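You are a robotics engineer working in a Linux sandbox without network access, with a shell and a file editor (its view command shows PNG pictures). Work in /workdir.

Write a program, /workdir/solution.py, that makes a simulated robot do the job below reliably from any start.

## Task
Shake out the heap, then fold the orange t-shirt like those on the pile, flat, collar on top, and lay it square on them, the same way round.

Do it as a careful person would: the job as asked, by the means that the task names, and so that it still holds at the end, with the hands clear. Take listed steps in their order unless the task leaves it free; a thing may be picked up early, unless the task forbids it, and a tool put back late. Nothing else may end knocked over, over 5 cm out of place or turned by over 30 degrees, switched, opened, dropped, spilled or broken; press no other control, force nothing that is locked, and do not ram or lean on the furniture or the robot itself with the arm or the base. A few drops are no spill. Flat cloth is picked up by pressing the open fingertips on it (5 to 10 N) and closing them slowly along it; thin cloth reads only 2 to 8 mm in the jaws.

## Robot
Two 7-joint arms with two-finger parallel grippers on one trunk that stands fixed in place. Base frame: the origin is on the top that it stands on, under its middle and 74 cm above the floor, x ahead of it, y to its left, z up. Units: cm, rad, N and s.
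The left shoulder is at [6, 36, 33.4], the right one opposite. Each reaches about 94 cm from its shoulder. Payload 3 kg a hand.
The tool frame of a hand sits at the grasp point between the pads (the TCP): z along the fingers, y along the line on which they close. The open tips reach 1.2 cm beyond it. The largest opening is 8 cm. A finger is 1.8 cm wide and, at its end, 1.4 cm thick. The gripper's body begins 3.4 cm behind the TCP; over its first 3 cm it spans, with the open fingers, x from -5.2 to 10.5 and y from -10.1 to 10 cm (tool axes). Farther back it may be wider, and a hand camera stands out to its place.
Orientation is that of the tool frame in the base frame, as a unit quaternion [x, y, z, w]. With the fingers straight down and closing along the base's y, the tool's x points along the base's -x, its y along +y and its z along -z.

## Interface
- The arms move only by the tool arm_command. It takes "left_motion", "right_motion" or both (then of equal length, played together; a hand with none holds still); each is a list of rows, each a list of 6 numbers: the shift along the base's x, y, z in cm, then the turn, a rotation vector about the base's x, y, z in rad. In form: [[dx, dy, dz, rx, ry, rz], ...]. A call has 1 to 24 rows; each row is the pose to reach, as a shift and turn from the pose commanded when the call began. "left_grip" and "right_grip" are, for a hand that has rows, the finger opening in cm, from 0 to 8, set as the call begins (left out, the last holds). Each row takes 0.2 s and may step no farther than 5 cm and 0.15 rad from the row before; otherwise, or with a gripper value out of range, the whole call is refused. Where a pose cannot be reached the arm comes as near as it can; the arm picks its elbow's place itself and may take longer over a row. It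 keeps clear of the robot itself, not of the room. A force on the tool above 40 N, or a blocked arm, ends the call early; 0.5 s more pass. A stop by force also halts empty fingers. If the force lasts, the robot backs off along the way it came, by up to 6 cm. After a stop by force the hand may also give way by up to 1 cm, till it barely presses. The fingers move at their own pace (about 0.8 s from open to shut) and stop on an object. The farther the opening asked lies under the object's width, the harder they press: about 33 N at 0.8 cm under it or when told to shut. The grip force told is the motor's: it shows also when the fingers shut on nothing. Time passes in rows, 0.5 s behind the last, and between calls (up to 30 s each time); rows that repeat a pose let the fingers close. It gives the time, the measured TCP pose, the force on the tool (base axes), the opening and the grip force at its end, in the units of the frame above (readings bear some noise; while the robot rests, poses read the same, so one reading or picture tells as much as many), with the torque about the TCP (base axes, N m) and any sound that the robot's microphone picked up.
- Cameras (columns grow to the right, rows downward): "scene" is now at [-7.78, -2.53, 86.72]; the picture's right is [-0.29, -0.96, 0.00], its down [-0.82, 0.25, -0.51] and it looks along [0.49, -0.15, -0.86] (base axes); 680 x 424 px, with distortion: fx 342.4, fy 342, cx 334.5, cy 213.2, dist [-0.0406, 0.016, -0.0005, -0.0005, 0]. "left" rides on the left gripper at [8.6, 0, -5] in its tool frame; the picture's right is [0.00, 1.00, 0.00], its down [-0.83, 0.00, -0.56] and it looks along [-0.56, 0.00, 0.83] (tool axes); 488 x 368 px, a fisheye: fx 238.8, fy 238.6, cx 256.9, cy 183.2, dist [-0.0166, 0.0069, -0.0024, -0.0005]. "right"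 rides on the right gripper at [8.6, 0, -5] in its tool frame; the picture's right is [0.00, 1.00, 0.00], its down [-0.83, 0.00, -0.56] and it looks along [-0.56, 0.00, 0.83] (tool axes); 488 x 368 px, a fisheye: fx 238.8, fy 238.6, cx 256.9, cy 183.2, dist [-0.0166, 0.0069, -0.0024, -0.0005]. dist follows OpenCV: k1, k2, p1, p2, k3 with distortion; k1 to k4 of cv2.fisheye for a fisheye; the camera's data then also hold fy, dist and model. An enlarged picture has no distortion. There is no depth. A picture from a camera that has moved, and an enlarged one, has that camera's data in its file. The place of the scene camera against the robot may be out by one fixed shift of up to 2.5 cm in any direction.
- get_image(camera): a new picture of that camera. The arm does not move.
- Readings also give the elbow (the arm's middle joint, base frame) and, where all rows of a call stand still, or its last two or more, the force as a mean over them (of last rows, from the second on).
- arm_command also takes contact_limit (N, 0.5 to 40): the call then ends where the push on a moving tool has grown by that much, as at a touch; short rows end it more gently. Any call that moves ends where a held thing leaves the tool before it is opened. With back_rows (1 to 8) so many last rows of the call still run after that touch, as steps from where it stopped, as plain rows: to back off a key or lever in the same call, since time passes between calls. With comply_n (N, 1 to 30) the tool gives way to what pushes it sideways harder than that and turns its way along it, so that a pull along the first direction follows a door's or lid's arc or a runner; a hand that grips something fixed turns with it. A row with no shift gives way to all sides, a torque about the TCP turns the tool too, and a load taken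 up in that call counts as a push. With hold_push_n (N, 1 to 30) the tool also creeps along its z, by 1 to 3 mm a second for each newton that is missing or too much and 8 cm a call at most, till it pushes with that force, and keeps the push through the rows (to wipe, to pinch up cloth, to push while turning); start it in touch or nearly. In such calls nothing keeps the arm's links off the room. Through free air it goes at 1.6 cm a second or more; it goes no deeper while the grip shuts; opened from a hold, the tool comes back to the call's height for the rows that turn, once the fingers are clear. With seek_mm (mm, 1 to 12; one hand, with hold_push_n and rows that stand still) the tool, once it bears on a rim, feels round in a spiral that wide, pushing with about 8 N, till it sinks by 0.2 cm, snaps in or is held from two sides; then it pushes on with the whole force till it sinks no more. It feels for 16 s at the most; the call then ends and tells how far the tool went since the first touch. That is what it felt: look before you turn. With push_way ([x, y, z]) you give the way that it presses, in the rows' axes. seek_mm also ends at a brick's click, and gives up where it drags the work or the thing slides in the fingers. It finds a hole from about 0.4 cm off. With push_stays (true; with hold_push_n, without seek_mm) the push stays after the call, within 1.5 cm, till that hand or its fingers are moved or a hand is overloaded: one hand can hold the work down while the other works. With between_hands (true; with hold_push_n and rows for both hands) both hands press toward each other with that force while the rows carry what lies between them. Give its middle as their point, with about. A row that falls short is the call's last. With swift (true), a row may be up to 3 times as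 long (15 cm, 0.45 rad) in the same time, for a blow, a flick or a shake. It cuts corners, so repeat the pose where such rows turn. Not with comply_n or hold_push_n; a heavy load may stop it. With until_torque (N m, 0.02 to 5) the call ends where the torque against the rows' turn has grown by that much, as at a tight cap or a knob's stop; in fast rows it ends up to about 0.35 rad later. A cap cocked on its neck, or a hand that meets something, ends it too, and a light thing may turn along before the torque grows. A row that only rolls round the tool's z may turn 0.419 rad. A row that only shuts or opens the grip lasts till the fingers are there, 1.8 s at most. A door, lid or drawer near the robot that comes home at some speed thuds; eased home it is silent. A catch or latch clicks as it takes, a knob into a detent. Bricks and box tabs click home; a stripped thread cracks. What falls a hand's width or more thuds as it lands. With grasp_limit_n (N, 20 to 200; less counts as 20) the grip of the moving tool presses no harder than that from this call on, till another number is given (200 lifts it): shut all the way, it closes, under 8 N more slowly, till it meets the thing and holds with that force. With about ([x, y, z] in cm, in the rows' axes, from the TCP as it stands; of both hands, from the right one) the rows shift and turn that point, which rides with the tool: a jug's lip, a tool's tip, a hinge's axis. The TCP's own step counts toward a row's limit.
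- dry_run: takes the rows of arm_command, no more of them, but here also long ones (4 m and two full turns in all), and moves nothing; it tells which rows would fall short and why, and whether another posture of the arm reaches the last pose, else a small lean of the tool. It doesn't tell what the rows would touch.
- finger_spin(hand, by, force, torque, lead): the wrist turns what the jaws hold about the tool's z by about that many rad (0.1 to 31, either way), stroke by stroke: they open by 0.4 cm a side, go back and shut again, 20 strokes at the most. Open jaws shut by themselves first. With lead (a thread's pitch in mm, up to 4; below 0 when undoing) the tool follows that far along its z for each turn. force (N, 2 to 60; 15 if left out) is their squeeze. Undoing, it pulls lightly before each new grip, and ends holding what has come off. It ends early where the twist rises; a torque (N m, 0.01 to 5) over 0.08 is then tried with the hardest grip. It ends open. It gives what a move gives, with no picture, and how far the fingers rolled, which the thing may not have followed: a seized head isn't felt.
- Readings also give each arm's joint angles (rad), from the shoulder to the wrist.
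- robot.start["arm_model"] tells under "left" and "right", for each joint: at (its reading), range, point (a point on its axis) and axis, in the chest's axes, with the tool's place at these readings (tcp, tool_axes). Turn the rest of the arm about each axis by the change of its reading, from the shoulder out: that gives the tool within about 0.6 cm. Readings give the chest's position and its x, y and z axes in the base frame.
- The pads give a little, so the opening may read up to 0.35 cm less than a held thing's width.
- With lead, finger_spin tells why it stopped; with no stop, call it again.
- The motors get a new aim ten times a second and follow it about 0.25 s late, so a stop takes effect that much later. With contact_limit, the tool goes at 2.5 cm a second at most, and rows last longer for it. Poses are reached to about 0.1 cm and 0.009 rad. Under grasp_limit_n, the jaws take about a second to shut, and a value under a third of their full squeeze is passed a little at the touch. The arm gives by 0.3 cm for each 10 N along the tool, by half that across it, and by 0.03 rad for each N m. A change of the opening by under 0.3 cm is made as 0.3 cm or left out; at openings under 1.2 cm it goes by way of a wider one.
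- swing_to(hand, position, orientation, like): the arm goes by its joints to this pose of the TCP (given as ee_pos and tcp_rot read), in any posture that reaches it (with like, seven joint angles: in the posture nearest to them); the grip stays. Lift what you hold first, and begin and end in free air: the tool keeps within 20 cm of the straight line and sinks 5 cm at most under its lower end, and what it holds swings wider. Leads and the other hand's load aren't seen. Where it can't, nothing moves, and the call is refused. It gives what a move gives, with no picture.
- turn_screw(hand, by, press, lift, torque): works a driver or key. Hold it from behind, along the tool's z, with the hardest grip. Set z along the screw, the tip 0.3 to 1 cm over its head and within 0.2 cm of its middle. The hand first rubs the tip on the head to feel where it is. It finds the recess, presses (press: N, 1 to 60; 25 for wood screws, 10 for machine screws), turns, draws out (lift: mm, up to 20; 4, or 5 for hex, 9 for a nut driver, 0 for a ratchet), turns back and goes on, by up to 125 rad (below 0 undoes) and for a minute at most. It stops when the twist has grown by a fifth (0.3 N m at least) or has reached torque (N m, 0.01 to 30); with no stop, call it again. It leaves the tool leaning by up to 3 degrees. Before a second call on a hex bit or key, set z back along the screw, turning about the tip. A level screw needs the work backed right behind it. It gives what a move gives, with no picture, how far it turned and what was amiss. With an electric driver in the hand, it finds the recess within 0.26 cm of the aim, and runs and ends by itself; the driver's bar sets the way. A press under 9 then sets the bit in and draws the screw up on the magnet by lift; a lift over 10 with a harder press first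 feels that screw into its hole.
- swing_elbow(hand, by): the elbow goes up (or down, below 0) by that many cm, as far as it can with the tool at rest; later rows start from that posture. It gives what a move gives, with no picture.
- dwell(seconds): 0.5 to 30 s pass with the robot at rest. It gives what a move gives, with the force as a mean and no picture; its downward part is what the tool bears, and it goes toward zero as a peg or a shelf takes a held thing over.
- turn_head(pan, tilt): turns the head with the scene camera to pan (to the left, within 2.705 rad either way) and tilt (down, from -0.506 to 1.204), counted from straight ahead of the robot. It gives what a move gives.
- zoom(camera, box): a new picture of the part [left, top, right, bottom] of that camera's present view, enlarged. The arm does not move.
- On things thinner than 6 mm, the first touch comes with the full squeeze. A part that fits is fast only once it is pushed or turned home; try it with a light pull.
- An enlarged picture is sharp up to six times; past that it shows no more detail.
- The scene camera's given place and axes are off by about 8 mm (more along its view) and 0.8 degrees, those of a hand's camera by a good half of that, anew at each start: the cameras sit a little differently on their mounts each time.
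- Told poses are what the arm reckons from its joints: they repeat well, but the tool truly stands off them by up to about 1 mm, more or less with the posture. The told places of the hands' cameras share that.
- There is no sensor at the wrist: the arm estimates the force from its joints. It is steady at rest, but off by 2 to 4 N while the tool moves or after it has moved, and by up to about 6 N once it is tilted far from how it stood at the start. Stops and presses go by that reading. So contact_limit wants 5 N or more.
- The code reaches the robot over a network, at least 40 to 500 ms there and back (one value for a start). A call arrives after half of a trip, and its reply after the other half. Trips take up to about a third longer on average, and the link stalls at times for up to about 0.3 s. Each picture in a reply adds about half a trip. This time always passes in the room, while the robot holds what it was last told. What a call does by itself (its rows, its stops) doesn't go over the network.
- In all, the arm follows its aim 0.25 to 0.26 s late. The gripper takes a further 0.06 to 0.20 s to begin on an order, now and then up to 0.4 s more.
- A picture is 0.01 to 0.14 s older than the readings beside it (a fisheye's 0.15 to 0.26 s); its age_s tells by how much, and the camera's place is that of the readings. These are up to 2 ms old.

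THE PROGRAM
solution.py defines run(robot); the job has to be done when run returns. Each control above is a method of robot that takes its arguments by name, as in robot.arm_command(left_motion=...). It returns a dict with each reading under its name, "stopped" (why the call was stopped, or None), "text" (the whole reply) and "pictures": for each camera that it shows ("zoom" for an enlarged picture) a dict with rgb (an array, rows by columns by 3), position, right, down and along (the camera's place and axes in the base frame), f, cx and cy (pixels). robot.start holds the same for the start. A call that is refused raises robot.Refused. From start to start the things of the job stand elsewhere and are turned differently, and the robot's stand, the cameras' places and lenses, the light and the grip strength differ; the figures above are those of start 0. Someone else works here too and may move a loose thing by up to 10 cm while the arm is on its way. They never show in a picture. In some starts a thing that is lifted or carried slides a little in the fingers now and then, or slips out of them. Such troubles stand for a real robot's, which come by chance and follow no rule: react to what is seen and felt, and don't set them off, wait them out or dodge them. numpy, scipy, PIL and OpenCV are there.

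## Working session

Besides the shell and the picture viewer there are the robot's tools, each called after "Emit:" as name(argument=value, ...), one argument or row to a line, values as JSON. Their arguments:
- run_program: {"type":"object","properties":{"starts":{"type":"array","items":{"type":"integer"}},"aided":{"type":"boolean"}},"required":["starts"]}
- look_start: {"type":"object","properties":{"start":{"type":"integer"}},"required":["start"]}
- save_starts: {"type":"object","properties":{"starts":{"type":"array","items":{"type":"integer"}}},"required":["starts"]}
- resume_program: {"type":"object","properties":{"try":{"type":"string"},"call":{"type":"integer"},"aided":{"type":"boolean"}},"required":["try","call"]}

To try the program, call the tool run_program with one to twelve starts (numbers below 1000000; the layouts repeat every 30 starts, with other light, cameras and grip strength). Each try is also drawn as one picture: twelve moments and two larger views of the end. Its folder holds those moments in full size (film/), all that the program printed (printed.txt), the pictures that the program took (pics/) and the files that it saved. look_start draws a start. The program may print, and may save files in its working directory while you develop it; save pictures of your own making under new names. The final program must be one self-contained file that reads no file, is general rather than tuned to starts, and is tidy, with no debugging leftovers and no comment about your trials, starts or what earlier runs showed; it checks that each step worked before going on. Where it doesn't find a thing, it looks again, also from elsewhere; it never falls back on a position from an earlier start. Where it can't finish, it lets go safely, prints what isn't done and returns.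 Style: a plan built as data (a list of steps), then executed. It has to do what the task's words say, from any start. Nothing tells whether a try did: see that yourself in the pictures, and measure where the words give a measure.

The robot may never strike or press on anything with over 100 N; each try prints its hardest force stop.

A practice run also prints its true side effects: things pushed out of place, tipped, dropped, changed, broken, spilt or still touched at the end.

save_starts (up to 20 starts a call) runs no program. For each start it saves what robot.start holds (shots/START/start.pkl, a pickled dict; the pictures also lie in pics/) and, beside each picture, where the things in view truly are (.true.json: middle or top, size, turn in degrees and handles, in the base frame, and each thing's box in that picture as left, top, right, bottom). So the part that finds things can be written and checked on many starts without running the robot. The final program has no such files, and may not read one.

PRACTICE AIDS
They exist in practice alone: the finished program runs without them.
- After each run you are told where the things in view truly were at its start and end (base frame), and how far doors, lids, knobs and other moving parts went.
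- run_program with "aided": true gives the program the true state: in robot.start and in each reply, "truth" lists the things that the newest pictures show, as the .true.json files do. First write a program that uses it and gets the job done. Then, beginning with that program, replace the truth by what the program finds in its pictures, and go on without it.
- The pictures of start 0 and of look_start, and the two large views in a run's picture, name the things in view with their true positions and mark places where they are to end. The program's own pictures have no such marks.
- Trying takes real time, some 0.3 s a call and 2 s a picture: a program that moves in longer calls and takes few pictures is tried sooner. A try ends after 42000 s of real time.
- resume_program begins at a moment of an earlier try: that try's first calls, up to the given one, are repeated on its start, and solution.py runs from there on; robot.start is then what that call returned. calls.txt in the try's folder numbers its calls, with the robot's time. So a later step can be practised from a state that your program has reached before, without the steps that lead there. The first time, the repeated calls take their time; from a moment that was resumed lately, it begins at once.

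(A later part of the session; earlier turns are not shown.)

```bash
cd /workdir/w; wc -l dbg.py base.py job.py fake.py mock2.py; cat base.py
```

```text
   35 dbg.py
  488 base.py
  725 job.py
  108 fake.py
   67 mock2.py
 1423 total
import copy
import itertools
import time

import cv2
import numpy as np
from scipy.spatial.transform import Rotation as Rot

HANDS = ("left", "right")
OTHER = {"left": "right", "right": "left"}
SHOULDER = {"left": np.array([6.0, 36.0, 33.4]), "right": np.array([6.0, -36.0, 33.4])}
INWARD = {"left": -90.0, "right": 90.0}
UPPER, FORE = 32.7, 39.3
DOWN = Rot.from_quat([0, 1, 0, 0])
RES = 4.0
X_TOP, Y_TOP, MAP_SHAPE = 70.0, 62.0, (288, 480)
GRID = np.stack(np.meshgrid(X_TOP - np.arange(MAP_SHAPE[0]) / RES,
                            Y_TOP - np.arange(MAP_SHAPE[1]) / RES, indexing="ij"), -1)


class Trouble(Exception):
    """A step went otherwise than planned."""


# ---------------------------------------------------------------- geometry

def norm(v):
    return np.linalg.norm(v, axis=-1)


def unit(v):
    v = np.asarray(v, float)
    return v / (norm(v) + 1e-9)


def cross(a, b):
    a, b = np.asarray(a), np.asarray(b)
    return a[..., 0] * b[..., 1] - a[..., 1] * b[..., 0]


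def heading(v):
    return float(np.degrees(np.arctan2(v[1], v[0])))


def direction(deg):
    return np.array([np.cos(np.radians(deg)), np.sin(np.radians(deg))])


def wrap(deg, period=360.0):
    return (deg + period / 2) % period - period / 2


def pose(xy, z, yaw, lean=(0.0, 0.0)):
    """TCP place, the way the hand's camera looks, and the way the fingers lean (degrees)."""
    return np.array([xy[0], xy[1], z, yaw, lean[0], lean[1]], float)


def attitude(p):
    lean = Rot.from_rotvec(np.radians([p[5], -p[4], 0.0]))
    return lean * Rot.from_euler("z", p[3], degrees=True) * DOWN


def posture(hand, p, margin=0.0):
    """The joint angles that reach a pose with the elbow straight up, or None, and the elbow's x."""
    out = p[:2] - SHOULDER[hand][:2]
    tilt = np.radians(np.dot(p[4:], unit(out)))
    s, c = np.sin(tilt), np.cos(tilt)
    wrist = np.array([norm(out) - 20.7 * s - 8.8 * c, p[2] + 20.7 * c - 8.8 * s - SHOULDER[hand][2]])
    span = norm(wrist)
    if wrist[0] < 12 or not 21.8 + margin <= span <= 69.5 - margin / 2:
        return None, 0.0
    rise = np.arctan2(wrist[1], wrist[0]) + np.arccos((UPPER ** 2 + span ** 2 - FORE ** 2) / (2 * UPPER * span))
    shoulder = 1.316 - rise
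    elbow = 3.608 - np.arccos((UPPER ** 2 + FORE ** 2 - span ** 2) / (2 * UPPER * FORE))
    base, roll = np.radians([heading(out), heading(out) - p[3]]) * np.sign(INWARD[hand])
    joints = [base, shoulder, 0.0, elbow, 0.0, np.pi - tilt - shoulder - elbow, roll]
    return [float(q) for q in joints], SHOULDER[hand][0] + UPPER * np.cos(rise) * unit(out)[0]


def comfortable(hand, xy, z, lean=(0.0, 0.0), margin=0.0):
    """Whether the arm reaches this with its elbow up and clear of the wall behind it."""
    joints, elbow_x = posture(hand, pose(xy, z, 0.0, lean), margin)
    return joints is not None and elbow_x >= -12.5


def reaching(hand, xy, z, yaw, lean=(0.0, 0.0)):
    """The pose, with the least further lean that makes it comfortable."""
    out = np.asarray(xy, float) - SHOULDER[hand][:2]
    way = unit(out) * (1 if norm(out) > 45 else -1)
    for more in range(0, 50, 2):
        leant = np.asarray(lean, float) + more * way
        if comfortable(hand, xy, z, leant) or np.dot(leant, way) > 40:
            break
    return pose(xy, z, yaw, leant)


# ---------------------------------------------------------------- pictures

def project(cam, pts):
    d = np.asarray(pts, float) - cam["position"]
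    x, y, z = d @ cam["right"], d @ cam["down"], d @ cam["along"]
    k = cam.get("dist")
    if cam.get("model") == "fisheye":
        r = np.hypot(x, y) + 1e-9
        t = np.minimum(np.arctan2(r, z), 1.5)
        g = t * (1 + k[0] * t ** 2 + k[1] * t ** 4 + k[2] * t ** 6 + k[3] * t ** 8) / r
        a, b = g * x, g * y
    else:
        a, b = x / np.maximum(z, 1e-3), y / np.maximum(z, 1e-3)
        if k is not None:
            r2 = np.minimum(a * a + b * b, 4.0)
            g = 1 + k[0] * r2 + k[1] * r2 ** 2 + k[4] * r2 ** 3
            a, b = (a * g + 2 * k[2] * a * b + k[3] * (r2 + 2 * a * a),
                    b * g + k[2] * (r2 + 2 * b * b) + 2 * k[3] * a * b)
    return np.stack([cam["cx"] + cam["f"] * a, cam["cy"] + cam.get("fy", cam["f"]) * b], -1)


def sample(cam, pts):
    """The colours at a grid of points, and which of them the camera sees past the fingers."""
    uv = project(cam, pts).astype(np.float32)
    rgb = cv2.remap(cam["rgb"], uv[..., 0], uv[..., 1], cv2.INTER_LINEAR)
    h, w = cam["rgb"].shape[:2]
    seen = (uv[..., 0] > 1) & (uv[..., 0] < w - 2) & (uv[..., 1] > 1) & (uv[..., 1] < h - 2)
    if cam.get("model") == "fisheye":
        seen &= (uv[..., 1] < 0.67 * h) & (norm(uv - (cam["cx"], cam["cy"])) < 0.97 * cam["f"])
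    return rgb, seen


def top_view(cam, z=0.4):
    return sample(cam, np.dstack([GRID, np.full(MAP_SHAPE, z)]))


def to_pixels(xy):
    xy = np.asarray(xy, float)
    return np.stack([(Y_TOP - xy[..., 1]) * RES, (X_TOP - xy[..., 0]) * RES], -1)


def to_table(px):
    px = np.asarray(px, float)
    return np.stack([X_TOP - px[..., 1] / RES, Y_TOP - px[..., 0] / RES], -1)


def read(chart, xy):
    px = np.rint(to_pixels(xy)).astype(int)
    return chart[np.clip(px[..., 1], 0, MAP_SHAPE[0] - 1), np.clip(px[..., 0], 0, MAP_SHAPE[1] - 1)]


def paint(polygon):
    return cv2.fillPoly(np.zeros(MAP_SHAPE, np.uint8), [np.rint(to_pixels(polygon)).astype(np.int32)], 1) > 0


def warmth(rgb):
    f = cv2.GaussianBlur(rgb.astype(np.float32), (0, 0), 0.7) + 4
    return (f[..., 0] - f[..., 2]) / f[..., 0], (f[..., 0] - f[..., 1]) / f[..., 0]


def orange(rgb):
    over_blue, over_green = warmth(rgb)
    return (over_blue > 0.42) & (over_green > 0.2)


def disc(cm):
    n = 2 * int(round(cm * RES)) + 1
    return cv2.getStructuringElement(cv2.MORPH_ELLIPSE, (n, n))


def grow(mask, cm):
    op = cv2.dilate if cm > 0 else cv2.erode
    return op(mask.astype(np.uint8), disc(abs(cm))) > 0


def borders(mask):
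    return cv2.findContours(mask.astype(np.uint8), cv2.RETR_EXTERNAL, cv2.CHAIN_APPROX_NONE)[0]


def largest(mask):
    """The largest patch, with its holes filled."""
    out = np.zeros(mask.shape, np.uint8)
    if mask.any():
        cv2.drawContours(out, [max(borders(mask), key=cv2.contourArea)], -1, 1, -1)
    return out > 0


def outline(mask):
    return to_table(max(borders(mask), key=cv2.contourArea)[:, 0]) if mask.any() else np.zeros((0, 2))


def white_print(rgb, cloth):
    """The pale, bright marks well inside the cloth."""
    inner = grow(cloth, -1.0)
    if not inner.any():
        return inner
    over_blue = warmth(rgb)[0]
    level = np.median(rgb[..., 0][inner])
    return inner & (over_blue < 0.68 * np.median(over_blue[inner])) & (rgb[..., 0] > 0.8 * level)


def table_edges(cam):
    """x of the table's far edge and y of its right edge."""
    rgb, seen = top_view(cam, 0.0)
    warm = np.where(seen & ~grow(orange(rgb) & (GRID[..., 1] > -38), 1), warmth(rgb)[0], np.nan)
    xs, ys = GRID[:, 0, 0], GRID[0, :, 1]

    def step(rows, at, lo, hi):
        profile = np.array([np.median(v[np.isfinite(v)]) if np.isfinite(v).any() else np.nan for v in rows])
        jump = np.nan_to_num(np.abs(profile[4:] - profile[:-4])) * ((at[2:-2] > lo) & (at[2:-2] < hi))
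        near = np.abs(np.arange(len(jump)) - jump.argmax()) <= 3
        return float(np.average(at[2:-2][near], weights=jump[near] + 1e-9))

    far = step(warm[:, (ys > -38) & (ys < 5)], xs, 46, 66)
    side = step(warm[(xs > 22) & (xs < far - 2)].T, ys, -54, -36)
    return far, side


class View:
    """The cloth within a region, seen from above; each spot is taken from the nearest cameras."""

    def __init__(self, cams, region, z=0.4):
        total, weights = np.zeros(MAP_SHAPE + (3,)), np.zeros(MAP_SHAPE)
        for cam in cams:
            rgb, seen = top_view(cam, z)
            weight = seen * np.exp(-norm(GRID - np.asarray(cam["position"])[:2]) / 2.5)
            total += rgb * weight[..., None]
            weights += weight
        self.rgb = (total / np.maximum(weights, 1e-30)[..., None]).astype(np.uint8)
        self.known = region & (weights > 0)
        warm = grow(grow(orange(self.rgb) & self.known, -0.25), 0.25)
        self.mask = largest(grow(grow(warm, 0.5), -0.5))
        self.points = GRID[self.mask]
        self.area = len(self.points) / RES ** 2
        self.outline = outline(self.mask)
        self.free = read(grow(self.known, -0.75), self.outline)
        self.centre = self.points.mean(0) if self.area else np.zeros(2)
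        self.marks = GRID[white_print(self.rgb, self.mask)]

    def around(self, point, radius=3.5):
        """How much of a disc about the point is cloth, and the way out of that cloth."""
        inside = self.points[norm(self.points - point) < radius]
        return len(inside) / (np.pi * (radius * RES) ** 2), unit(point - inside.mean(0))

    def differs(self, other, point, radius=7.0):
        """The share of the cloth about the point that only one of the two views shows."""
        both = self.known & other.known & (norm(GRID - point) < radius)
        return ((self.mask ^ other.mask) & both).sum() / max(((self.mask | other.mask) & both).sum(), 1)

    def corners(self):
        """The outline's tips, as (point, way out, sharpness from 0 to 1)."""
        kernel = disc(3.5).astype(np.float32)
        maybe = self.mask | (~self.known & grow(self.mask, 2.0))
        share = read(cv2.filter2D(maybe.astype(np.float32), -1, kernel / kernel.sum()), self.outline)
        found = []
        for i in np.argsort(share):
            point = self.outline[i]
            if share[i] < 0.45 and all(norm(point - other[0]) > 5 for other in found):
                found.append((point, self.around(point)[1], float(np.clip((0.5 - share[i]) / 0.25, 0, 1))))
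        return found

    def notch(self, a, b):
        """How deep the outline dips behind the line between two of its points, and where, from 0 to 1."""
        i, j = sorted(int(norm(self.outline - p).argmin()) for p in (a, b))
        stretch = min(self.outline[i:j + 1], np.vstack([self.outline[j:], self.outline[:i + 1]]), key=len)
        way = unit(b - a)
        depth = cross(way, stretch - a) * np.sign(cross(way, self.centre - a))
        return depth.max(), (stretch[depth.argmax()] - a) @ way / norm(b - a)

    def extreme(self, point, out, slack, radius=4.0):
        """The outline's outermost point near the given one; slack is the cost of going sideways."""
        d = self.outline - point
        score = np.where(norm(d) < radius, d @ out - slack * np.abs(cross(d, out)), -np.inf)
        return self.outline[score.argmax()] if np.isfinite(score).any() else None


# ---------------------------------------------------------------- the shirt's outline

# u runs across the shirt from its middle, v from the hem to the collar.
HALF = np.array([(15.3, 0), (15.4, 24), (19.4, 23.6), (24.8, 32), (15, 38.3), (5.7, 42.6), (3, 41.6)])
PATTERN = np.vstack([HALF, HALF[::-1] * (-1, 1)])
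HEM, SLEEVE, SHOULDER_SEAM = HALF[0], HALF[3], HALF[4]
AREA = cv2.contourArea(PATTERN.astype(np.float32))
PIVOT = np.array([0.0, 21.0])


def misfit_chart():
    """The cost of an outline point by its place on the pattern: low on the border, high outside."""
    inside = paint(PATTERN - PIVOT + GRID.mean((0, 1))).astype(np.uint8)
    d = (cv2.distanceTransform(1 - inside, cv2.DIST_L2, 5) - cv2.distanceTransform(inside, cv2.DIST_L2, 5)) / RES
    return np.minimum(np.abs(d) / 2.0, 1) + np.clip((d - 2.0) / 2.5, 0, 2)


MISFIT = misfit_chart()


class Shape:
    """The flat shirt at a place on the table; angle is the way from its hem to its collar."""

    def __init__(self, middle, angle):
        self.middle, self.angle = np.asarray(middle, float), angle
        self.axes = np.array([direction(angle - 90), direction(angle)])

    def place(self, uv):
        return self.middle + (np.asarray(uv, float) - PIVOT) @ self.axes

    def own(self, xy):
        return (np.asarray(xy, float) - self.middle) @ self.axes.T + PIVOT

    def covered(self, view, polygon):
        part = paint(self.place(polygon)) & view.known
        return (part & view.mask).sum() / max(part.sum(), 1)

    def spilt(self, view):
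        return (view.mask & ~grow(paint(self.place(PATTERN)), 1.5)).sum() / RES ** 2

    def matched(self, view):
        """The length of the outline that runs along the pattern's border."""
        cost = read(MISFIT, self.own(view.outline[view.free]) - PIVOT + GRID.mean((0, 1)))
        return (cost < 0.65).sum() * 1.1 / RES


def fit_shape(view, guess=None):
    points, origin = view.outline[view.free][::4], GRID.mean((0, 1))

    def search(middle, angles, reach, step):
        steps = np.arange(-reach, reach + 1e-6, step)
        shifts = np.stack(np.meshgrid(steps, steps), -1).reshape(-1, 2)
        for angle in angles:
            axes = Shape(middle, angle).axes
            cost = read(MISFIT, (points - middle) @ axes.T - shifts[:, None] + origin).mean(1)
            yield cost.min(), Shape(middle + shifts[cost.argmin()] @ axes, angle)

    if guess is None:
        rough = search(view.centre, range(0, 360, 5), 12, 1.2)
    else:
        rough = search(guess.middle, guess.angle + np.arange(-16, 17, 4), 7, 1.0)
    rough = sorted(rough, key=lambda found: found[0])[:5]
    fine = [found for _, s in rough for found in search(s.middle, s.angle + np.arange(-3, 4), 1.2, 0.3)]
    return min(fine, key=lambda found: found[0])[1]


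# ---------------------------------------------------------------- the arms

class Rig:
    """Moves the hands through poses, in as few calls as the rows allow."""

    def __init__(self, robot):
        self.robot = robot
        self.state = robot.start
        self.at = {h: pose(self.tcp(h), 0, INWARD[h] / 2) for h in HANDS}
        for h in HANDS:
            self.settle(h)

    def tcp(self, hand):
        return np.array(self.state[hand + "_ee_pos"], float)

    def width(self, hand):
        return self.state[hand + "_width"]

    def settle(self, hand):
        """Takes the measured pose as the one that the hand is at."""
        turn = Rot.from_quat(self.state[hand + "_tcp_rot"])
        fingers = turn.apply([0, 0, 1])
        lean = unit(fingers[:2]) * np.degrees(np.arccos(np.clip(-fingers[2], -1, 1)))
        upright = attitude(pose((0, 0), 0, 0, lean)) * DOWN.inv()
        yaw = heading((upright.inv() * turn).apply([-1, 0, 0]))
        last = self.at[hand][3]
        self.at[hand] = pose(self.tcp(hand), self.tcp(hand)[2], last + wrap(yaw - last), lean)

    def picture(self, camera):
        time.sleep(0.25)
        reply = self.robot.get_image(camera=camera)
        note_truth(reply)
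        return reply["pictures"][camera]

    def closeup(self, scene, pts):
        """An enlarged picture, by the scene camera, of the space about these points."""
        uv = project(scene, pts).reshape(-1, 2)
        size = np.array(scene["rgb"].shape[1::-1])
        box = np.r_[np.clip(uv.min(0), 0, size - 40), np.clip(uv.max(0), 40, size)]
        reply = self.robot.zoom(camera="scene", box=[int(v) for v in box])
        note_truth(reply)
        return reply["pictures"]["zoom"]

    def command(self, **args):
        self.state = self.robot.arm_command(**args)
        log_call(self.state, args)
        return self.state["stopped"]

    def rows(self, legs, hands, step, turn):
        """Cuts legs of {hand: pose} into rows of at most `step` cm and `turn` rad."""
        now, rows = {h: self.at[h] for h in hands}, []
        for leg in legs:
            goal = {h: leg.get(h, now[h]) for h in hands}
            n = max(max(norm(goal[h][:3] - now[h][:3]) / step,
                        np.radians(norm(goal[h][3:] - now[h][3:])) / turn) for h in hands)
            n = max(1, int(np.ceil(n - 1e-6)))
            rows += [{h: now[h] + (goal[h] - now[h]) * (i + 1) / n for h in hands} for i in range(n)]
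            now = goal
        return rows

    def motion(self, hand, rows):
        back = Rot.from_quat(self.state[hand + "_tcp_rot"]).inv()
        return np.array([np.r_[r[hand][:3] - self.tcp(hand), (attitude(r[hand]) * back).as_rotvec()] for r in rows])

    def feasible(self, *legs, step=4.8):
        """Whether the arms, by the robot's own reckoning, can run through these legs."""
        hands = [h for h in HANDS if any(h in leg for leg in legs)]
        while len(rows := self.rows(legs, hands, step, step / 25)) > 24:
            step *= 1.15
        text = self.robot.dry_run(**{h + "_motion": self.motion(h, rows).tolist() for h in hands})["text"]
        log("  DRY", len(rows), text[:330].replace("\n", " | "))
        return "fall short" not in text

    def move(self, *legs, step=4.8, rest=0, grip=None, **options):
        """Runs through legs of {hand: pose}; gives the reason if it is stopped or falls short."""
        hands = [h for h in HANDS if any(h in leg for leg in legs) or h in (grip or {})]
        scale = 3 if options.get("swift") else 1
        rows = self.rows(legs, hands, step, 0.13 * scale)
        rows += rows[-1:] * rest
        args = {h + "_grip": float(w) for h, w in (grip or {}).items()}
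        detours = 0
        while rows:
            motion = {h: self.motion(h, rows[:24]) for h in hands}
            wide = np.any([norm(m[:, 3:]) > 2.2 for m in motion.values()], axis=0)
            n = max(wide.argmax(), 1) if wide.any() else len(wide)
            args.update({h + "_motion": self.legal(m[:n], scale).tolist() for h, m in motion.items()})
            stopped, args = self.command(**args, **options), {}
            off = [max(norm(self.tcp(h) - row[h][:3]) for h in hands) for row in rows[:n]]
            if not stopped and off[-1] < 1.5:
                self.at.update({h: rows[n - 1][h].copy() for h in hands})
                rows = rows[n:]
                continue
            for h in hands:
                self.settle(h)
            log("  OFF", {h: np.round(rows[n - 1][h]).tolist() for h in hands}, [l for l in self.state["text"].split("\n") if "short" in l or "near as" in l]) if not options.get("contact_limit") else None
            rows, detours = rows[int(np.argmin(off)) + 1:], detours + 1
            if stopped or not rows or detours > 2:
                return stopped or "a hand fell short of its pose"
            rows = self.rows(rows[min(2, len(rows) - 1):], hands, step + 0.01, 0.131 * scale)
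        return None

    @staticmethod
    def legal(motion, scale):
        last = np.zeros(6)
        for row in motion:
            for part, limit in ((slice(0, 3), 4.98 * scale), (slice(3, 6), 0.149 * scale)):
                d = row[part] - last[part]
                row[part] = last[part] + d * min(1.0, limit / (norm(d) + 1e-9))
            last = row
        return motion

    def still(self, hands, rows=1, grip=None, **options):
        args = {h + "_motion": [[0.0] * 6] * rows for h in hands}
        if grip is not None:
            args.update({h + "_grip": float(grip) for h in hands})
        stopped = self.command(**args, **options)
        for h in hands:
            self.at[h][:3] = self.tcp(h)
        return stopped

    def swing(self, hand, goal):
        """Goes by the joints to a pose, arriving with the elbow straight up; tells whether it got there."""
        try:
            self.state = self.robot.swing_to(hand=hand, position=goal[:3].tolist(), like=posture(hand, goal)[0],
                                             orientation=attitude(goal).as_quat().tolist())
            log_call(self.state, {"SWING": hand})
        except self.robot.Refused as e:
            log("  SWING refused", hand, e)
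            return False
        self.at[hand] = goal.copy()
        if norm(self.tcp(hand) - goal[:3]) > 1:
            self.settle(hand)
            return False
        return True

    def askew(self, hand):
        """How far the arm has turned its elbow aside, in rad."""
        return abs(self.state[hand + "_joint angles"][2])

    def straighten(self, hands, allowed=0.25):
        for hand in hands:
            if self.askew(hand) > allowed and posture(hand, self.at[hand])[0]:
                self.swing(hand, self.at[hand])

    def shifted(self, hand, by):
        p = self.at[hand].copy()
        p[:3] += by
        return p
```

```bash
cd /workdir/w; sed -n 1,420p job.py
```

```text
# ---------------------------------------------------------------- grips

BITE = 1.3
GAP = 13.4
YAWS = {"left": (-155, 25), "right": (-25, 155)}


class Grip:
    """A pinch that lies `depth` inside the outline's point `tip`; `out` is the way out of the cloth."""

    def __init__(self, tip, out, depth=2.2, slack=0.3, pads=None, opening=4.0):
        self.tip, self.out, self.depth, self.slack = tip, unit(out), depth, slack
        self.pads, self.opening = pads, opening
        self.yaw, self.lean, self.tilt, self.thick = 0.0, 0.0, 0.0, 0.0
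        self.above, self.wary = 14.0, 0.0

    @property
    def xy(self):
        return self.tip - self.depth * self.out

    def taken_by(self, hand, yaw, lean=0.0):
        """This grip with a yaw and the comfortable lean nearest to the given one, or None."""
        grip = copy.copy(self)
        for grip.lean in sorted(range(-26, 20, 2), key=lambda a: abs(a - lean)):
            grip.yaw = yaw
            if comfortable(hand, grip.xy, 1.5, grip.lean * direction(yaw)):
                return grip
        return None

    def pose(self, height):
        """The hand's pose with the fingertips that high over the cloth."""
        z = 1.5 + self.thick + 0.8 * abs(np.sin(np.radians(self.lean))) + height
        return pose(self.xy, z, self.yaw, self.lean * direction(self.yaw) - self.tilt * self.out)

    def fingers(self):
        return self.xy + np.outer((1, -1), direction(self.yaw + 90)) * (self.opening / 2 + 0.7)

    def caught(self):
        """The spot of the cloth that comes to lie at the shut fingertips."""
        closing = direction(self.yaw + 90)
        return self.xy - 0.4 * self.opening * closing * np.sign(closing @ self.out)


def arms_apart(left, right):
    """How far the two arms keep from each other, seen from above, with their hands at these places."""
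    t = np.linspace(0, 1, 25)[:, None]
    a = SHOULDER["left"][:2] * (1 - t) + left * t
    b = SHOULDER["right"][:2] * (1 - t) + right * t
    return norm(a[:, None] - b).min()


def line_angle(left, right):
    return -90 + wrap(heading(right - left) + 90)


def as_pair(left, right):
    """The two grips as the hands would take them, or None if they can't."""
    angle = line_angle(left.xy, right.xy)
    if abs(angle + 90) > 105 or arms_apart(left.xy, right.xy) < 13:
        return None
    pair = {}
    for hand, grip, turn in (("left", left, 0), ("right", right, 180)):
        turns = (0, 20, -20, 40, -40, 60, -60) if grip.pads is None else (wrap(grip.pads - angle, 180),)
        ways = (grip.taken_by(hand, float(np.clip(angle + turn + more, *YAWS[hand]))) for more in turns)
        pair[hand] = next(filter(None, ways), None)
    return pair if all(pair.values()) else None


def wide(middle, z, angle, span):
    """Both hands `span` apart, the right one toward `angle` from the left, their cameras outward."""
    half = direction(angle) * span / 2
    return {"left": reaching("left", middle - half, z, angle), "right": reaching("right", middle + half, z, angle + 180)}


def tight(middle, z, angle, lean=(0.0, 0.0), apart=(11, 11), splay=0, span=GAP + 0.6):
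    """Both hands close together, their wrists leaning apart, and further as far as the arms need."""
    way, aside = direction(angle), direction(angle + 90)
    found = []
    for shared in range(-12, 13, 4):
        cost, poses = 2 * abs(shared), {}
        for hand, side, away in zip(HANDS, (-1, 1), apart):
            xy, leant = middle + side * way * span / 2, lean + (shared - away * side) * way - side * splay * aside
            fitting = [more for more in range(-48, 49, 4) if comfortable(hand, xy, z, leant + more * aside, 2.5)]
            more = min(fitting, key=abs, default=0)
            cost += abs(more) if fitting else 100
            poses[hand] = pose(xy, z, angle + 90 * (side + 1), leant + more * aside)
        found.append((cost, poses))
    return min(found, key=lambda option: option[0])[1]


def parted(poses, way):
    """Poses of a close pair of hands, slid apart along this way, each toward its own side."""
    way = way * np.sign(way[1])
    slide = np.clip(-8 - (poses["left"][1] + poses["right"][1]) / 2, -12, 12)
    return {h: reaching(h, p[:2] + (slide + (12 if h == "left" else -12)) * way, p[2] + 3, p[3]) for h, p in poses.items()}


def arc(rope, turn, lands, high=0.85):
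    """Distance past the crease and height of a hand that has turned a flap of this length over by `turn`."""
    past = -rope * np.cos(np.radians(turn)) + (1.1 if turn == 180 else 0.8 if turn > 90 else 0)
    return past, max(1.5 + (lands - 1.5) * min(turn / 90, 1), 1.4 + high * rope * np.sin(np.radians(turn)))


class Box:
    """The rectangle about a folded shirt; `way` is its axis nearest to the given way."""

    def __init__(self, view, way):
        along = np.roll(view.outline, 12, 0) - view.outline
        angle = np.degrees(np.angle(np.exp(4j * np.arctan2(along[:, 1], along[:, 0])).sum())) / 4
        self.angle = heading(way) + wrap(angle - heading(way), 90)
        self.across, self.way = axes = np.array([direction(self.angle - 90), direction(self.angle)])
        own = view.points @ axes.T
        low, high = np.percentile(own, [4, 96], axis=0)
        self.middle = (low + high) / 2 @ axes
        self.width, self.length = size = (high - low) / 0.92
        self.fill = view.area / size.prod()
        self.jut = (np.abs(own - (low + high) / 2) - size / 2).max()
        self.corners = self.middle + np.array([(1, 1), (1, -1), (-1, -1), (-1, 1)]) * size / 2 @ axes


class Pile(Box):
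    """The top of the pile from two pictures; `way` runs from its collar to its fold."""

    def __init__(self, cams):
        self.region = (GRID[..., 1] > 8) & (GRID[..., 0] > 12) & (GRID[..., 0] < 56)
        patch = grow(View(cams[:1], self.region, 4.0).mask, -2.5)
        if patch.sum() < 60 * RES ** 2:
            raise Trouble("the pile is not in sight")
        heights = np.arange(1.0, 16.0, 0.25)
        spots = GRID[patch][None]

        def detail(cam, z):
            blue = sample(cam, np.dstack([spots, np.full(spots.shape[:2], z)]))[0][0, :, 2].astype(float)
            return (blue - blue.mean()) / (blue.std() + 1e-9)

        self.z = heights[np.argmax([(detail(cams[0], z) * detail(cams[1], z)).mean() for z in heights])]
        self.view = view = View(cams, self.region, self.z - 0.5)
        way = np.linalg.eigh(np.cov(view.points.T))[1][:, 1]
        toward_fold = view.marks.mean(0) - view.centre if len(view.marks) else np.array([1.0, 0.0])
        super().__init__(view, way * np.sign(way @ toward_fold))
        log("pile", self.middle.round(1), self.z, "%.1f x %.1f way %.0f print %.1f fill %.2f jut %.1f" % (self.width, self.length, self.angle, len(view.marks) / RES ** 2, self.fill, self.jut))
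        show("pile", view.rgb, view.mask, [], [self.corners])


# ---------------------------------------------------------------- the job

SURVEY = {"left": pose((35, 2), 42, -90), "right": pose((36, -30), 42, 90)}
ASIDE = {"left": pose((42, 30), 30, -90), "right": pose((42, -55), 30, 90)}
HANG = np.array([44.0, -13.0])
NEAR, FAR = 1, -1


class Job:
    def __init__(self, robot):
        self.robot, self.rig = robot, Rig(robot)
        self.holding = set()
        self.view = None
        self.laid = None
        self.held_line = None
        self.swapped = None
        self.failed = []

    # ---- small moves

    def go(self, *legs, **options):
        stopped = self.rig.move(*legs, **options)
        self.check_hold()
        if stopped:
            raise Trouble(stopped)

    def check_hold(self):
        lost = {h for h in self.holding if self.rig.width(h) < 0.08}
        self.holding -= lost
        if lost:
            raise Trouble("the cloth slipped from the fingers")

    def let_go(self, sweeps, opening=4.0):
        """Opens the fingers, and gives the legs that draw them off along their sweeps and up."""
        rig = self.rig
        self.holding.clear()
        rig.still(HANDS, 1, grip=opening)
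        swept = {h: rig.shifted(h, np.r_[sweeps[h], 0.3]) for h in HANDS}
        return [{h: reaching(h, p[:2], p[2] + rise, p[3], p[4:]) for h, p in swept.items()} for rise in (0, 9)]

    def recover(self):
        """Puts down over the table whatever is still held, and frees the hands."""
        rig = self.rig
        if self.holding:
            hand = sorted(self.holding)[0]
            other = OTHER[hand]
            rig.move({hand: reaching(hand, rig.at[hand][:2], 48, rig.at[hand][3], rig.at[hand][4:]),
                      other: reaching(other, rig.at[other][:2], 44, rig.at[other][3], rig.at[other][4:])}, grip={other: 5})
            rig.move({hand: reaching(hand, (42, -24 if hand == "left" else -2), 48, INWARD[hand]), other: ASIDE[other]},
                     {hand: reaching(hand, (38, -2 if hand == "left" else -24), 6, INWARD[hand])})
            self.holding.clear()
            self.laid = self.held_line = None
        rig.still(HANDS, 1, grip=5)
        rig.move({h: reaching(h, rig.at[h][:2], max(rig.at[h][2], 16), rig.at[h][3], rig.at[h][4:]) for h in HANDS})
        self.view = None

    def to_survey(self, *before):
        rig = self.rig
        if before:
            rig.move(*before)
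        for _ in range(2):
            for h in HANDS:
                if norm(rig.at[h] - SURVEY[h]) > 1:
                    rig.swing(h, SURVEY[h])
        if any(norm(rig.at[h] - SURVEY[h]) > 1 for h in HANDS):
            rig.move(SURVEY)
            rig.straighten(HANDS)

    def survey(self, *before, z=0.4):
        self.to_survey(*before)
        self.view = View([self.rig.picture(h) for h in HANDS], self.region, z)
        if self.view.area < 60:
            raise Trouble("the shirt is not in sight")
        return self.view

    def on_table(self, xy, margin=2.2):
        return xy[0] < self.far - margin and xy[1] > self.side + margin

    def hover(self, grips):
        return {h: reaching(h, g.xy, g.above + g.thick, g.yaw, (g.lean + g.wary) * direction(g.yaw)) for h, g in grips.items()}

    def aim(self, hand, grip, flat):
        """Corrects a grip by a close picture, so that it lies on the table with a finger on the cloth."""
        close = View([self.rig.picture(hand)], self.region, 0.4 + grip.thick)
        tip = close.extreme(grip.tip, grip.out, grip.slack, 3.5)
        show("close", close.rgb, close.mask, [grip.tip] + ([] if tip is None else [tip]))
        log("  aim", hand, None if tip is None else (tip - grip.tip).round(1), "%.2f" % close.differs(self.view, grip.tip))
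        if tip is None or (flat and close.differs(self.view, grip.tip) > 0.45):
            raise Trouble("the cloth is no longer where it was")
        grip.tip = tip if grip.slack < 1 else grip.tip + grip.out * ((tip - grip.tip) @ grip.out)
        while not (self.on_table(grip.xy) and read(close.mask | ~close.known, grip.fingers()).any()):
            grip.depth += 0.25
            if grip.depth > 8:
                raise Trouble("a grip lies off the table")

    def pinch(self, grips, *before, flat=True):
        """Looks closely at each grip's place, presses the open fingers on it and shuts them."""
        rig = self.rig
        todo = dict(grips)
        for _ in range(3):
            self.go(*before, self.hover(todo), grip={h: g.opening for h, g in todo.items()})
            if not any(g.wary for g in grips.values()):
                rig.straighten(todo, 0.4)
            for h, g in todo.items():
                self.aim(h, g, flat)
            self.go(*({h: g.pose(height) for h, g in todo.items()} for height in (3.5, 1.1, 0.3)))
            rig.still(todo, 3 + int(3 * max(g.thick for g in todo.values())), hold_push_n=7)
            rig.still(todo, 1, grip=0, hold_push_n=7)
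            self.holding |= {h for h in todo if rig.width(h) > 0.1}
            log("PINCH", {h: (g.xy.round(1).tolist(), round(float(g.depth), 1), round(g.yaw), g.lean, rig.width(h)) for h, g in todo.items()})
            todo, before, flat = {h: g for h, g in todo.items() if h not in self.holding}, (), False
            if not todo:
                return
            for g in todo.values():
                g.depth += 0.5
        raise Trouble("the fingers did not catch the cloth")

    # ---- finding things

    def find_pile(self, *before):
        cams = []
        for x in (36, 50):
            self.go(*before, {"left": pose((x, 25), 40, -90, (0, 20))})
            cams.append(self.rig.picture("left"))
            before = ()
        return Pile(cams)

    def look_around(self):
        self.to_survey()
        self.robot.turn_head(pan=-0.1, tilt=0.85)
        self.scene = self.rig.picture("scene")
        self.far, self.side = table_edges(self.rig.picture("right"))
        self.pile = self.find_pile()
        self.pile_side = self.pile.view.outline[:, 1].min()
        self.left_end = float(np.clip(self.pile_side - 7.5, 7, 12))
        table = (GRID[..., 0] < self.far + 0.3) & (GRID[..., 0] > 10) & (GRID[..., 1] > self.side + 0.3)
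        self.region = table & (GRID[..., 1] < 24) & ~grow(self.pile.view.mask, 3.0)
        log("table %.1f %.1f left_end %.1f" % (self.far, self.side, self.left_end))

    # ---- shaking out

    def single_grip(self, view, hands, merit):
        """The best of the outline's tips that one of these hands can pinch, the pads along the tip."""
        tips = view.corners() + [(p, view.around(p)[1], 0.0) for p in view.outline[::12]]
        for point, out, _ in sorted(tips, key=lambda tip: -merit(*tip)):
            for hand in hands:
                yaw = INWARD[hand] + np.clip(wrap(heading(out) - INWARD[hand], 180), -75, 75)
                grip = Grip(point, out, 1.9).taken_by(hand, yaw)
                if grip and self.on_table(point, 1) and not self.has_failed([grip]):
                    return hand, grip
        raise Trouble("no tip of the cloth is in reach")

    def has_failed(self, grips):
        return any(len(spots) == len(grips) and norm(spots - [g.tip for g in grips]).max() < 4 for spots in self.failed)

    def attempt(self, grips, *before, **options):
        """Pinches, and remembers the places for as long as that has not led anywhere."""
        self.failed.append(np.array([g.tip for g in grips.values()]))
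        self.pinch(grips, *before, **options)

    def shake_out(self):
        """Shakes the shirt from one hand, trails its lowest tip on the table and takes that with the other."""
        rig, view = self.rig, self.view or self.survey()
        hand, grip = self.single_grip(view, ("right", "left"), lambda p, out, sharp: norm(p - view.centre) + 5 * sharp)
        other = OTHER[hand]
        show("heap", view.rgb, view.mask, [grip.xy])
        self.attempt({hand: grip}, {**self.hover({hand: grip}), other: ASIDE[other]}, flat=False)
        way = np.array([0.0, 1.0 if hand == "left" else -1.0])
        start = np.array([43.0, -29.0 if hand == "left" else 10.0])

        def along(cm, z):
            return {hand: reaching(hand, start + cm * way, z, INWARD[hand])}

        self.go({hand: rig.shifted(hand, (0, 0, 10))}, along(0, 56))
        self.go(*(along(0, z) for z in (42, 56, 42, 56)), step=14.5, swift=True)
        self.go(along(0, 49), along(27, 37), {**along(49, 17), other: pose(start + 9 * way, 30, INWARD[other])})
        self.view = view = View([rig.picture(other)], self.region)
        if view.area < 20:
            raise Trouble("the trailing end is not in sight")
        _, grip = self.single_grip(view, [other], lambda p, out, sharp: -p @ way + 5 * sharp)
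        show("trail", view.rgb, view.mask, [grip.xy])
        self.pinch({other: grip}, flat=False)
        self.lift()
        self.go(*(wide(HANG + (dx, 0), 46, -90, self.span) for dx in (0, 9, -5, 9, 0)), step=14.5, swift=True)
        self.lay(None)

    # ---- holding with both hands

    @staticmethod
    def raising(left, right):
        """The legs that raise the shirt from these two places till it hangs free."""
        angle, start = line_angle(left, right), (left + right)[:2] / 2
        return [wide(start + (HANG - start) * t, 14 + 32 * t, angle + (-90 - angle) * t,
                     norm(right - left) if t else norm((right - left)[:2])) for t in (0, 0.33, 0.67, 1)]

    def lift(self):
        """Raises the shirt between the hands and draws its upper edge taut."""
        rig = self.rig
        span = norm(rig.tcp("right") - rig.tcp("left"))
        self.go(*self.raising(rig.tcp("left"), rig.tcp("right")))
        if max(rig.askew(h) for h in HANDS) > 0.5:
            self.go(wide(HANG, 46, -90, min(span, 24)))
            rig.straighten(HANDS, 0.3)
            self.go(wide(HANG, 46, -90, span))
        rig.move(wide(HANG, 46, -90, min(span + 24, 56)), step=1.0, contact_limit=6)
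        self.check_hold()
        self.span = norm(rig.tcp("right") - rig.tcp("left")) - 1.5
        log("TAUT %.1f" % self.span)

    def lowest_tip(self):
        """How far the hanging shirt reaches down, and how far left of the middle it does so."""
        z, y = np.meshgrid(np.arange(46, 0, -1 / RES), np.arange(32, -32, -1 / RES), indexing="ij")
        spots = np.dstack([np.full(z.shape, HANG[0]), HANG[1] + y, z])
        rgb, seen = sample(self.rig.closeup(self.scene, spots[::20, ::20]), spots)
        cloth = largest(grow(grow(orange(rgb) & seen & (y < self.pile_side - HANG[1] - 6), 0.5), -0.5))
        show("face", rgb, cloth)
        if not cloth.any():
            return 0.0, 0.0
        low = z[cloth].min()
        return 45 - low, y[cloth & (z < low + 4)].mean()

    def draw_in(self, ends, inward):
        """The legs that lower the shirt beyond the far edge and draw it in against `inward`, nearly to `ends`."""
        middle, span = (ends["left"] + ends["right"]) / 2, norm(ends["right"] - ends["left"])
        angle = line_angle(ends["left"], ends["right"])
        beyond = middle + inward * (self.far + 4 - min(p[0] for p in ends.values())) / inward[0]
        return [wide(np.array([self.far + 7, beyond[1]]), 38, -90, span), wide(beyond, 7, angle, span),
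                wide(middle + 14 * inward, 5, angle, span)], angle

    def lay(self, hem_hand, by_shoulder=False):
        """Lays the hanging shirt on the table: folded at the held edge if that is one of its sides."""
        depth, offset = self.lowest_tip()
        log("HANG depth %.1f offset %.1f" % (depth, offset), hem_hand, by_shoulder)
        self.failed = []
        if hem_hand is None and depth > 33 and self.span > 30:
            hem_hand = "left" if offset < 0 else "right"
        if not (hem_hand and 25 < self.span < 39):
            self.lay_flat()
        elif hem_hand == "left":
            self.lay_by_side(by_shoulder)
        else:
            self.lay_to_swap(by_shoulder)

    def lay_flat(self):
        span = min(self.span, 48)
        y = max(-14 - span / 2, self.side + 4)
        right = np.array([6 + np.sqrt(max(24.5 ** 2 - (y + 36) ** 2, 14 ** 2)), y])
        ends = {"right": right, "left": right - span * direction(-79)}
        legs, angle = self.draw_in(ends, direction(0))
        middle = (ends["left"] + ends["right"]) / 2
        self.go(*legs, wide(middle, 10, angle, span), wide(middle, 2.8, angle, span))
        self.held_line, self.laid = (ends["left"], ends["right"]), None
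        self.survey(*self.let_go({h: (0, 0) for h in HANDS}))

    def lay_to_swap(self, by_shoulder):
        """Puts the held side down pointing away from the robot, so that each hand can take the other's end."""
        span = min(self.span - 2, 29)
        middle = np.array([self.far - 4.5 - span / 2, 1.0])
        self.go(wide(middle + (6, -18), 42, -50, span), wide(middle + (2, -15), 22, -20, span),
                wide(middle + (0, -11), 7, -5, span), wide(middle, 2.8, 0, span))
        self.held_line, self.laid = (self.rig.at["left"][:2], self.rig.at["right"][:2]), None
        self.survey(*self.let_go({h: (0, 0) for h in HANDS}))
        self.swapped = by_shoulder

    # ---- folding

    def crease(self, v):
        """How far from the shirt's middle a side is folded, at this distance from the hem."""
        return self.pile.width / 2 - 1.2 + 0.025 * v

    def fold_side(self, shape, side, held, creases, turns, tilts):
        """The legs that turn a side over; `held` gives each hand's spot of the shirt, first and last."""
        inward = -side * shape.axes[0]
        legs = []
        for turn in turns:
            leg = {}
```

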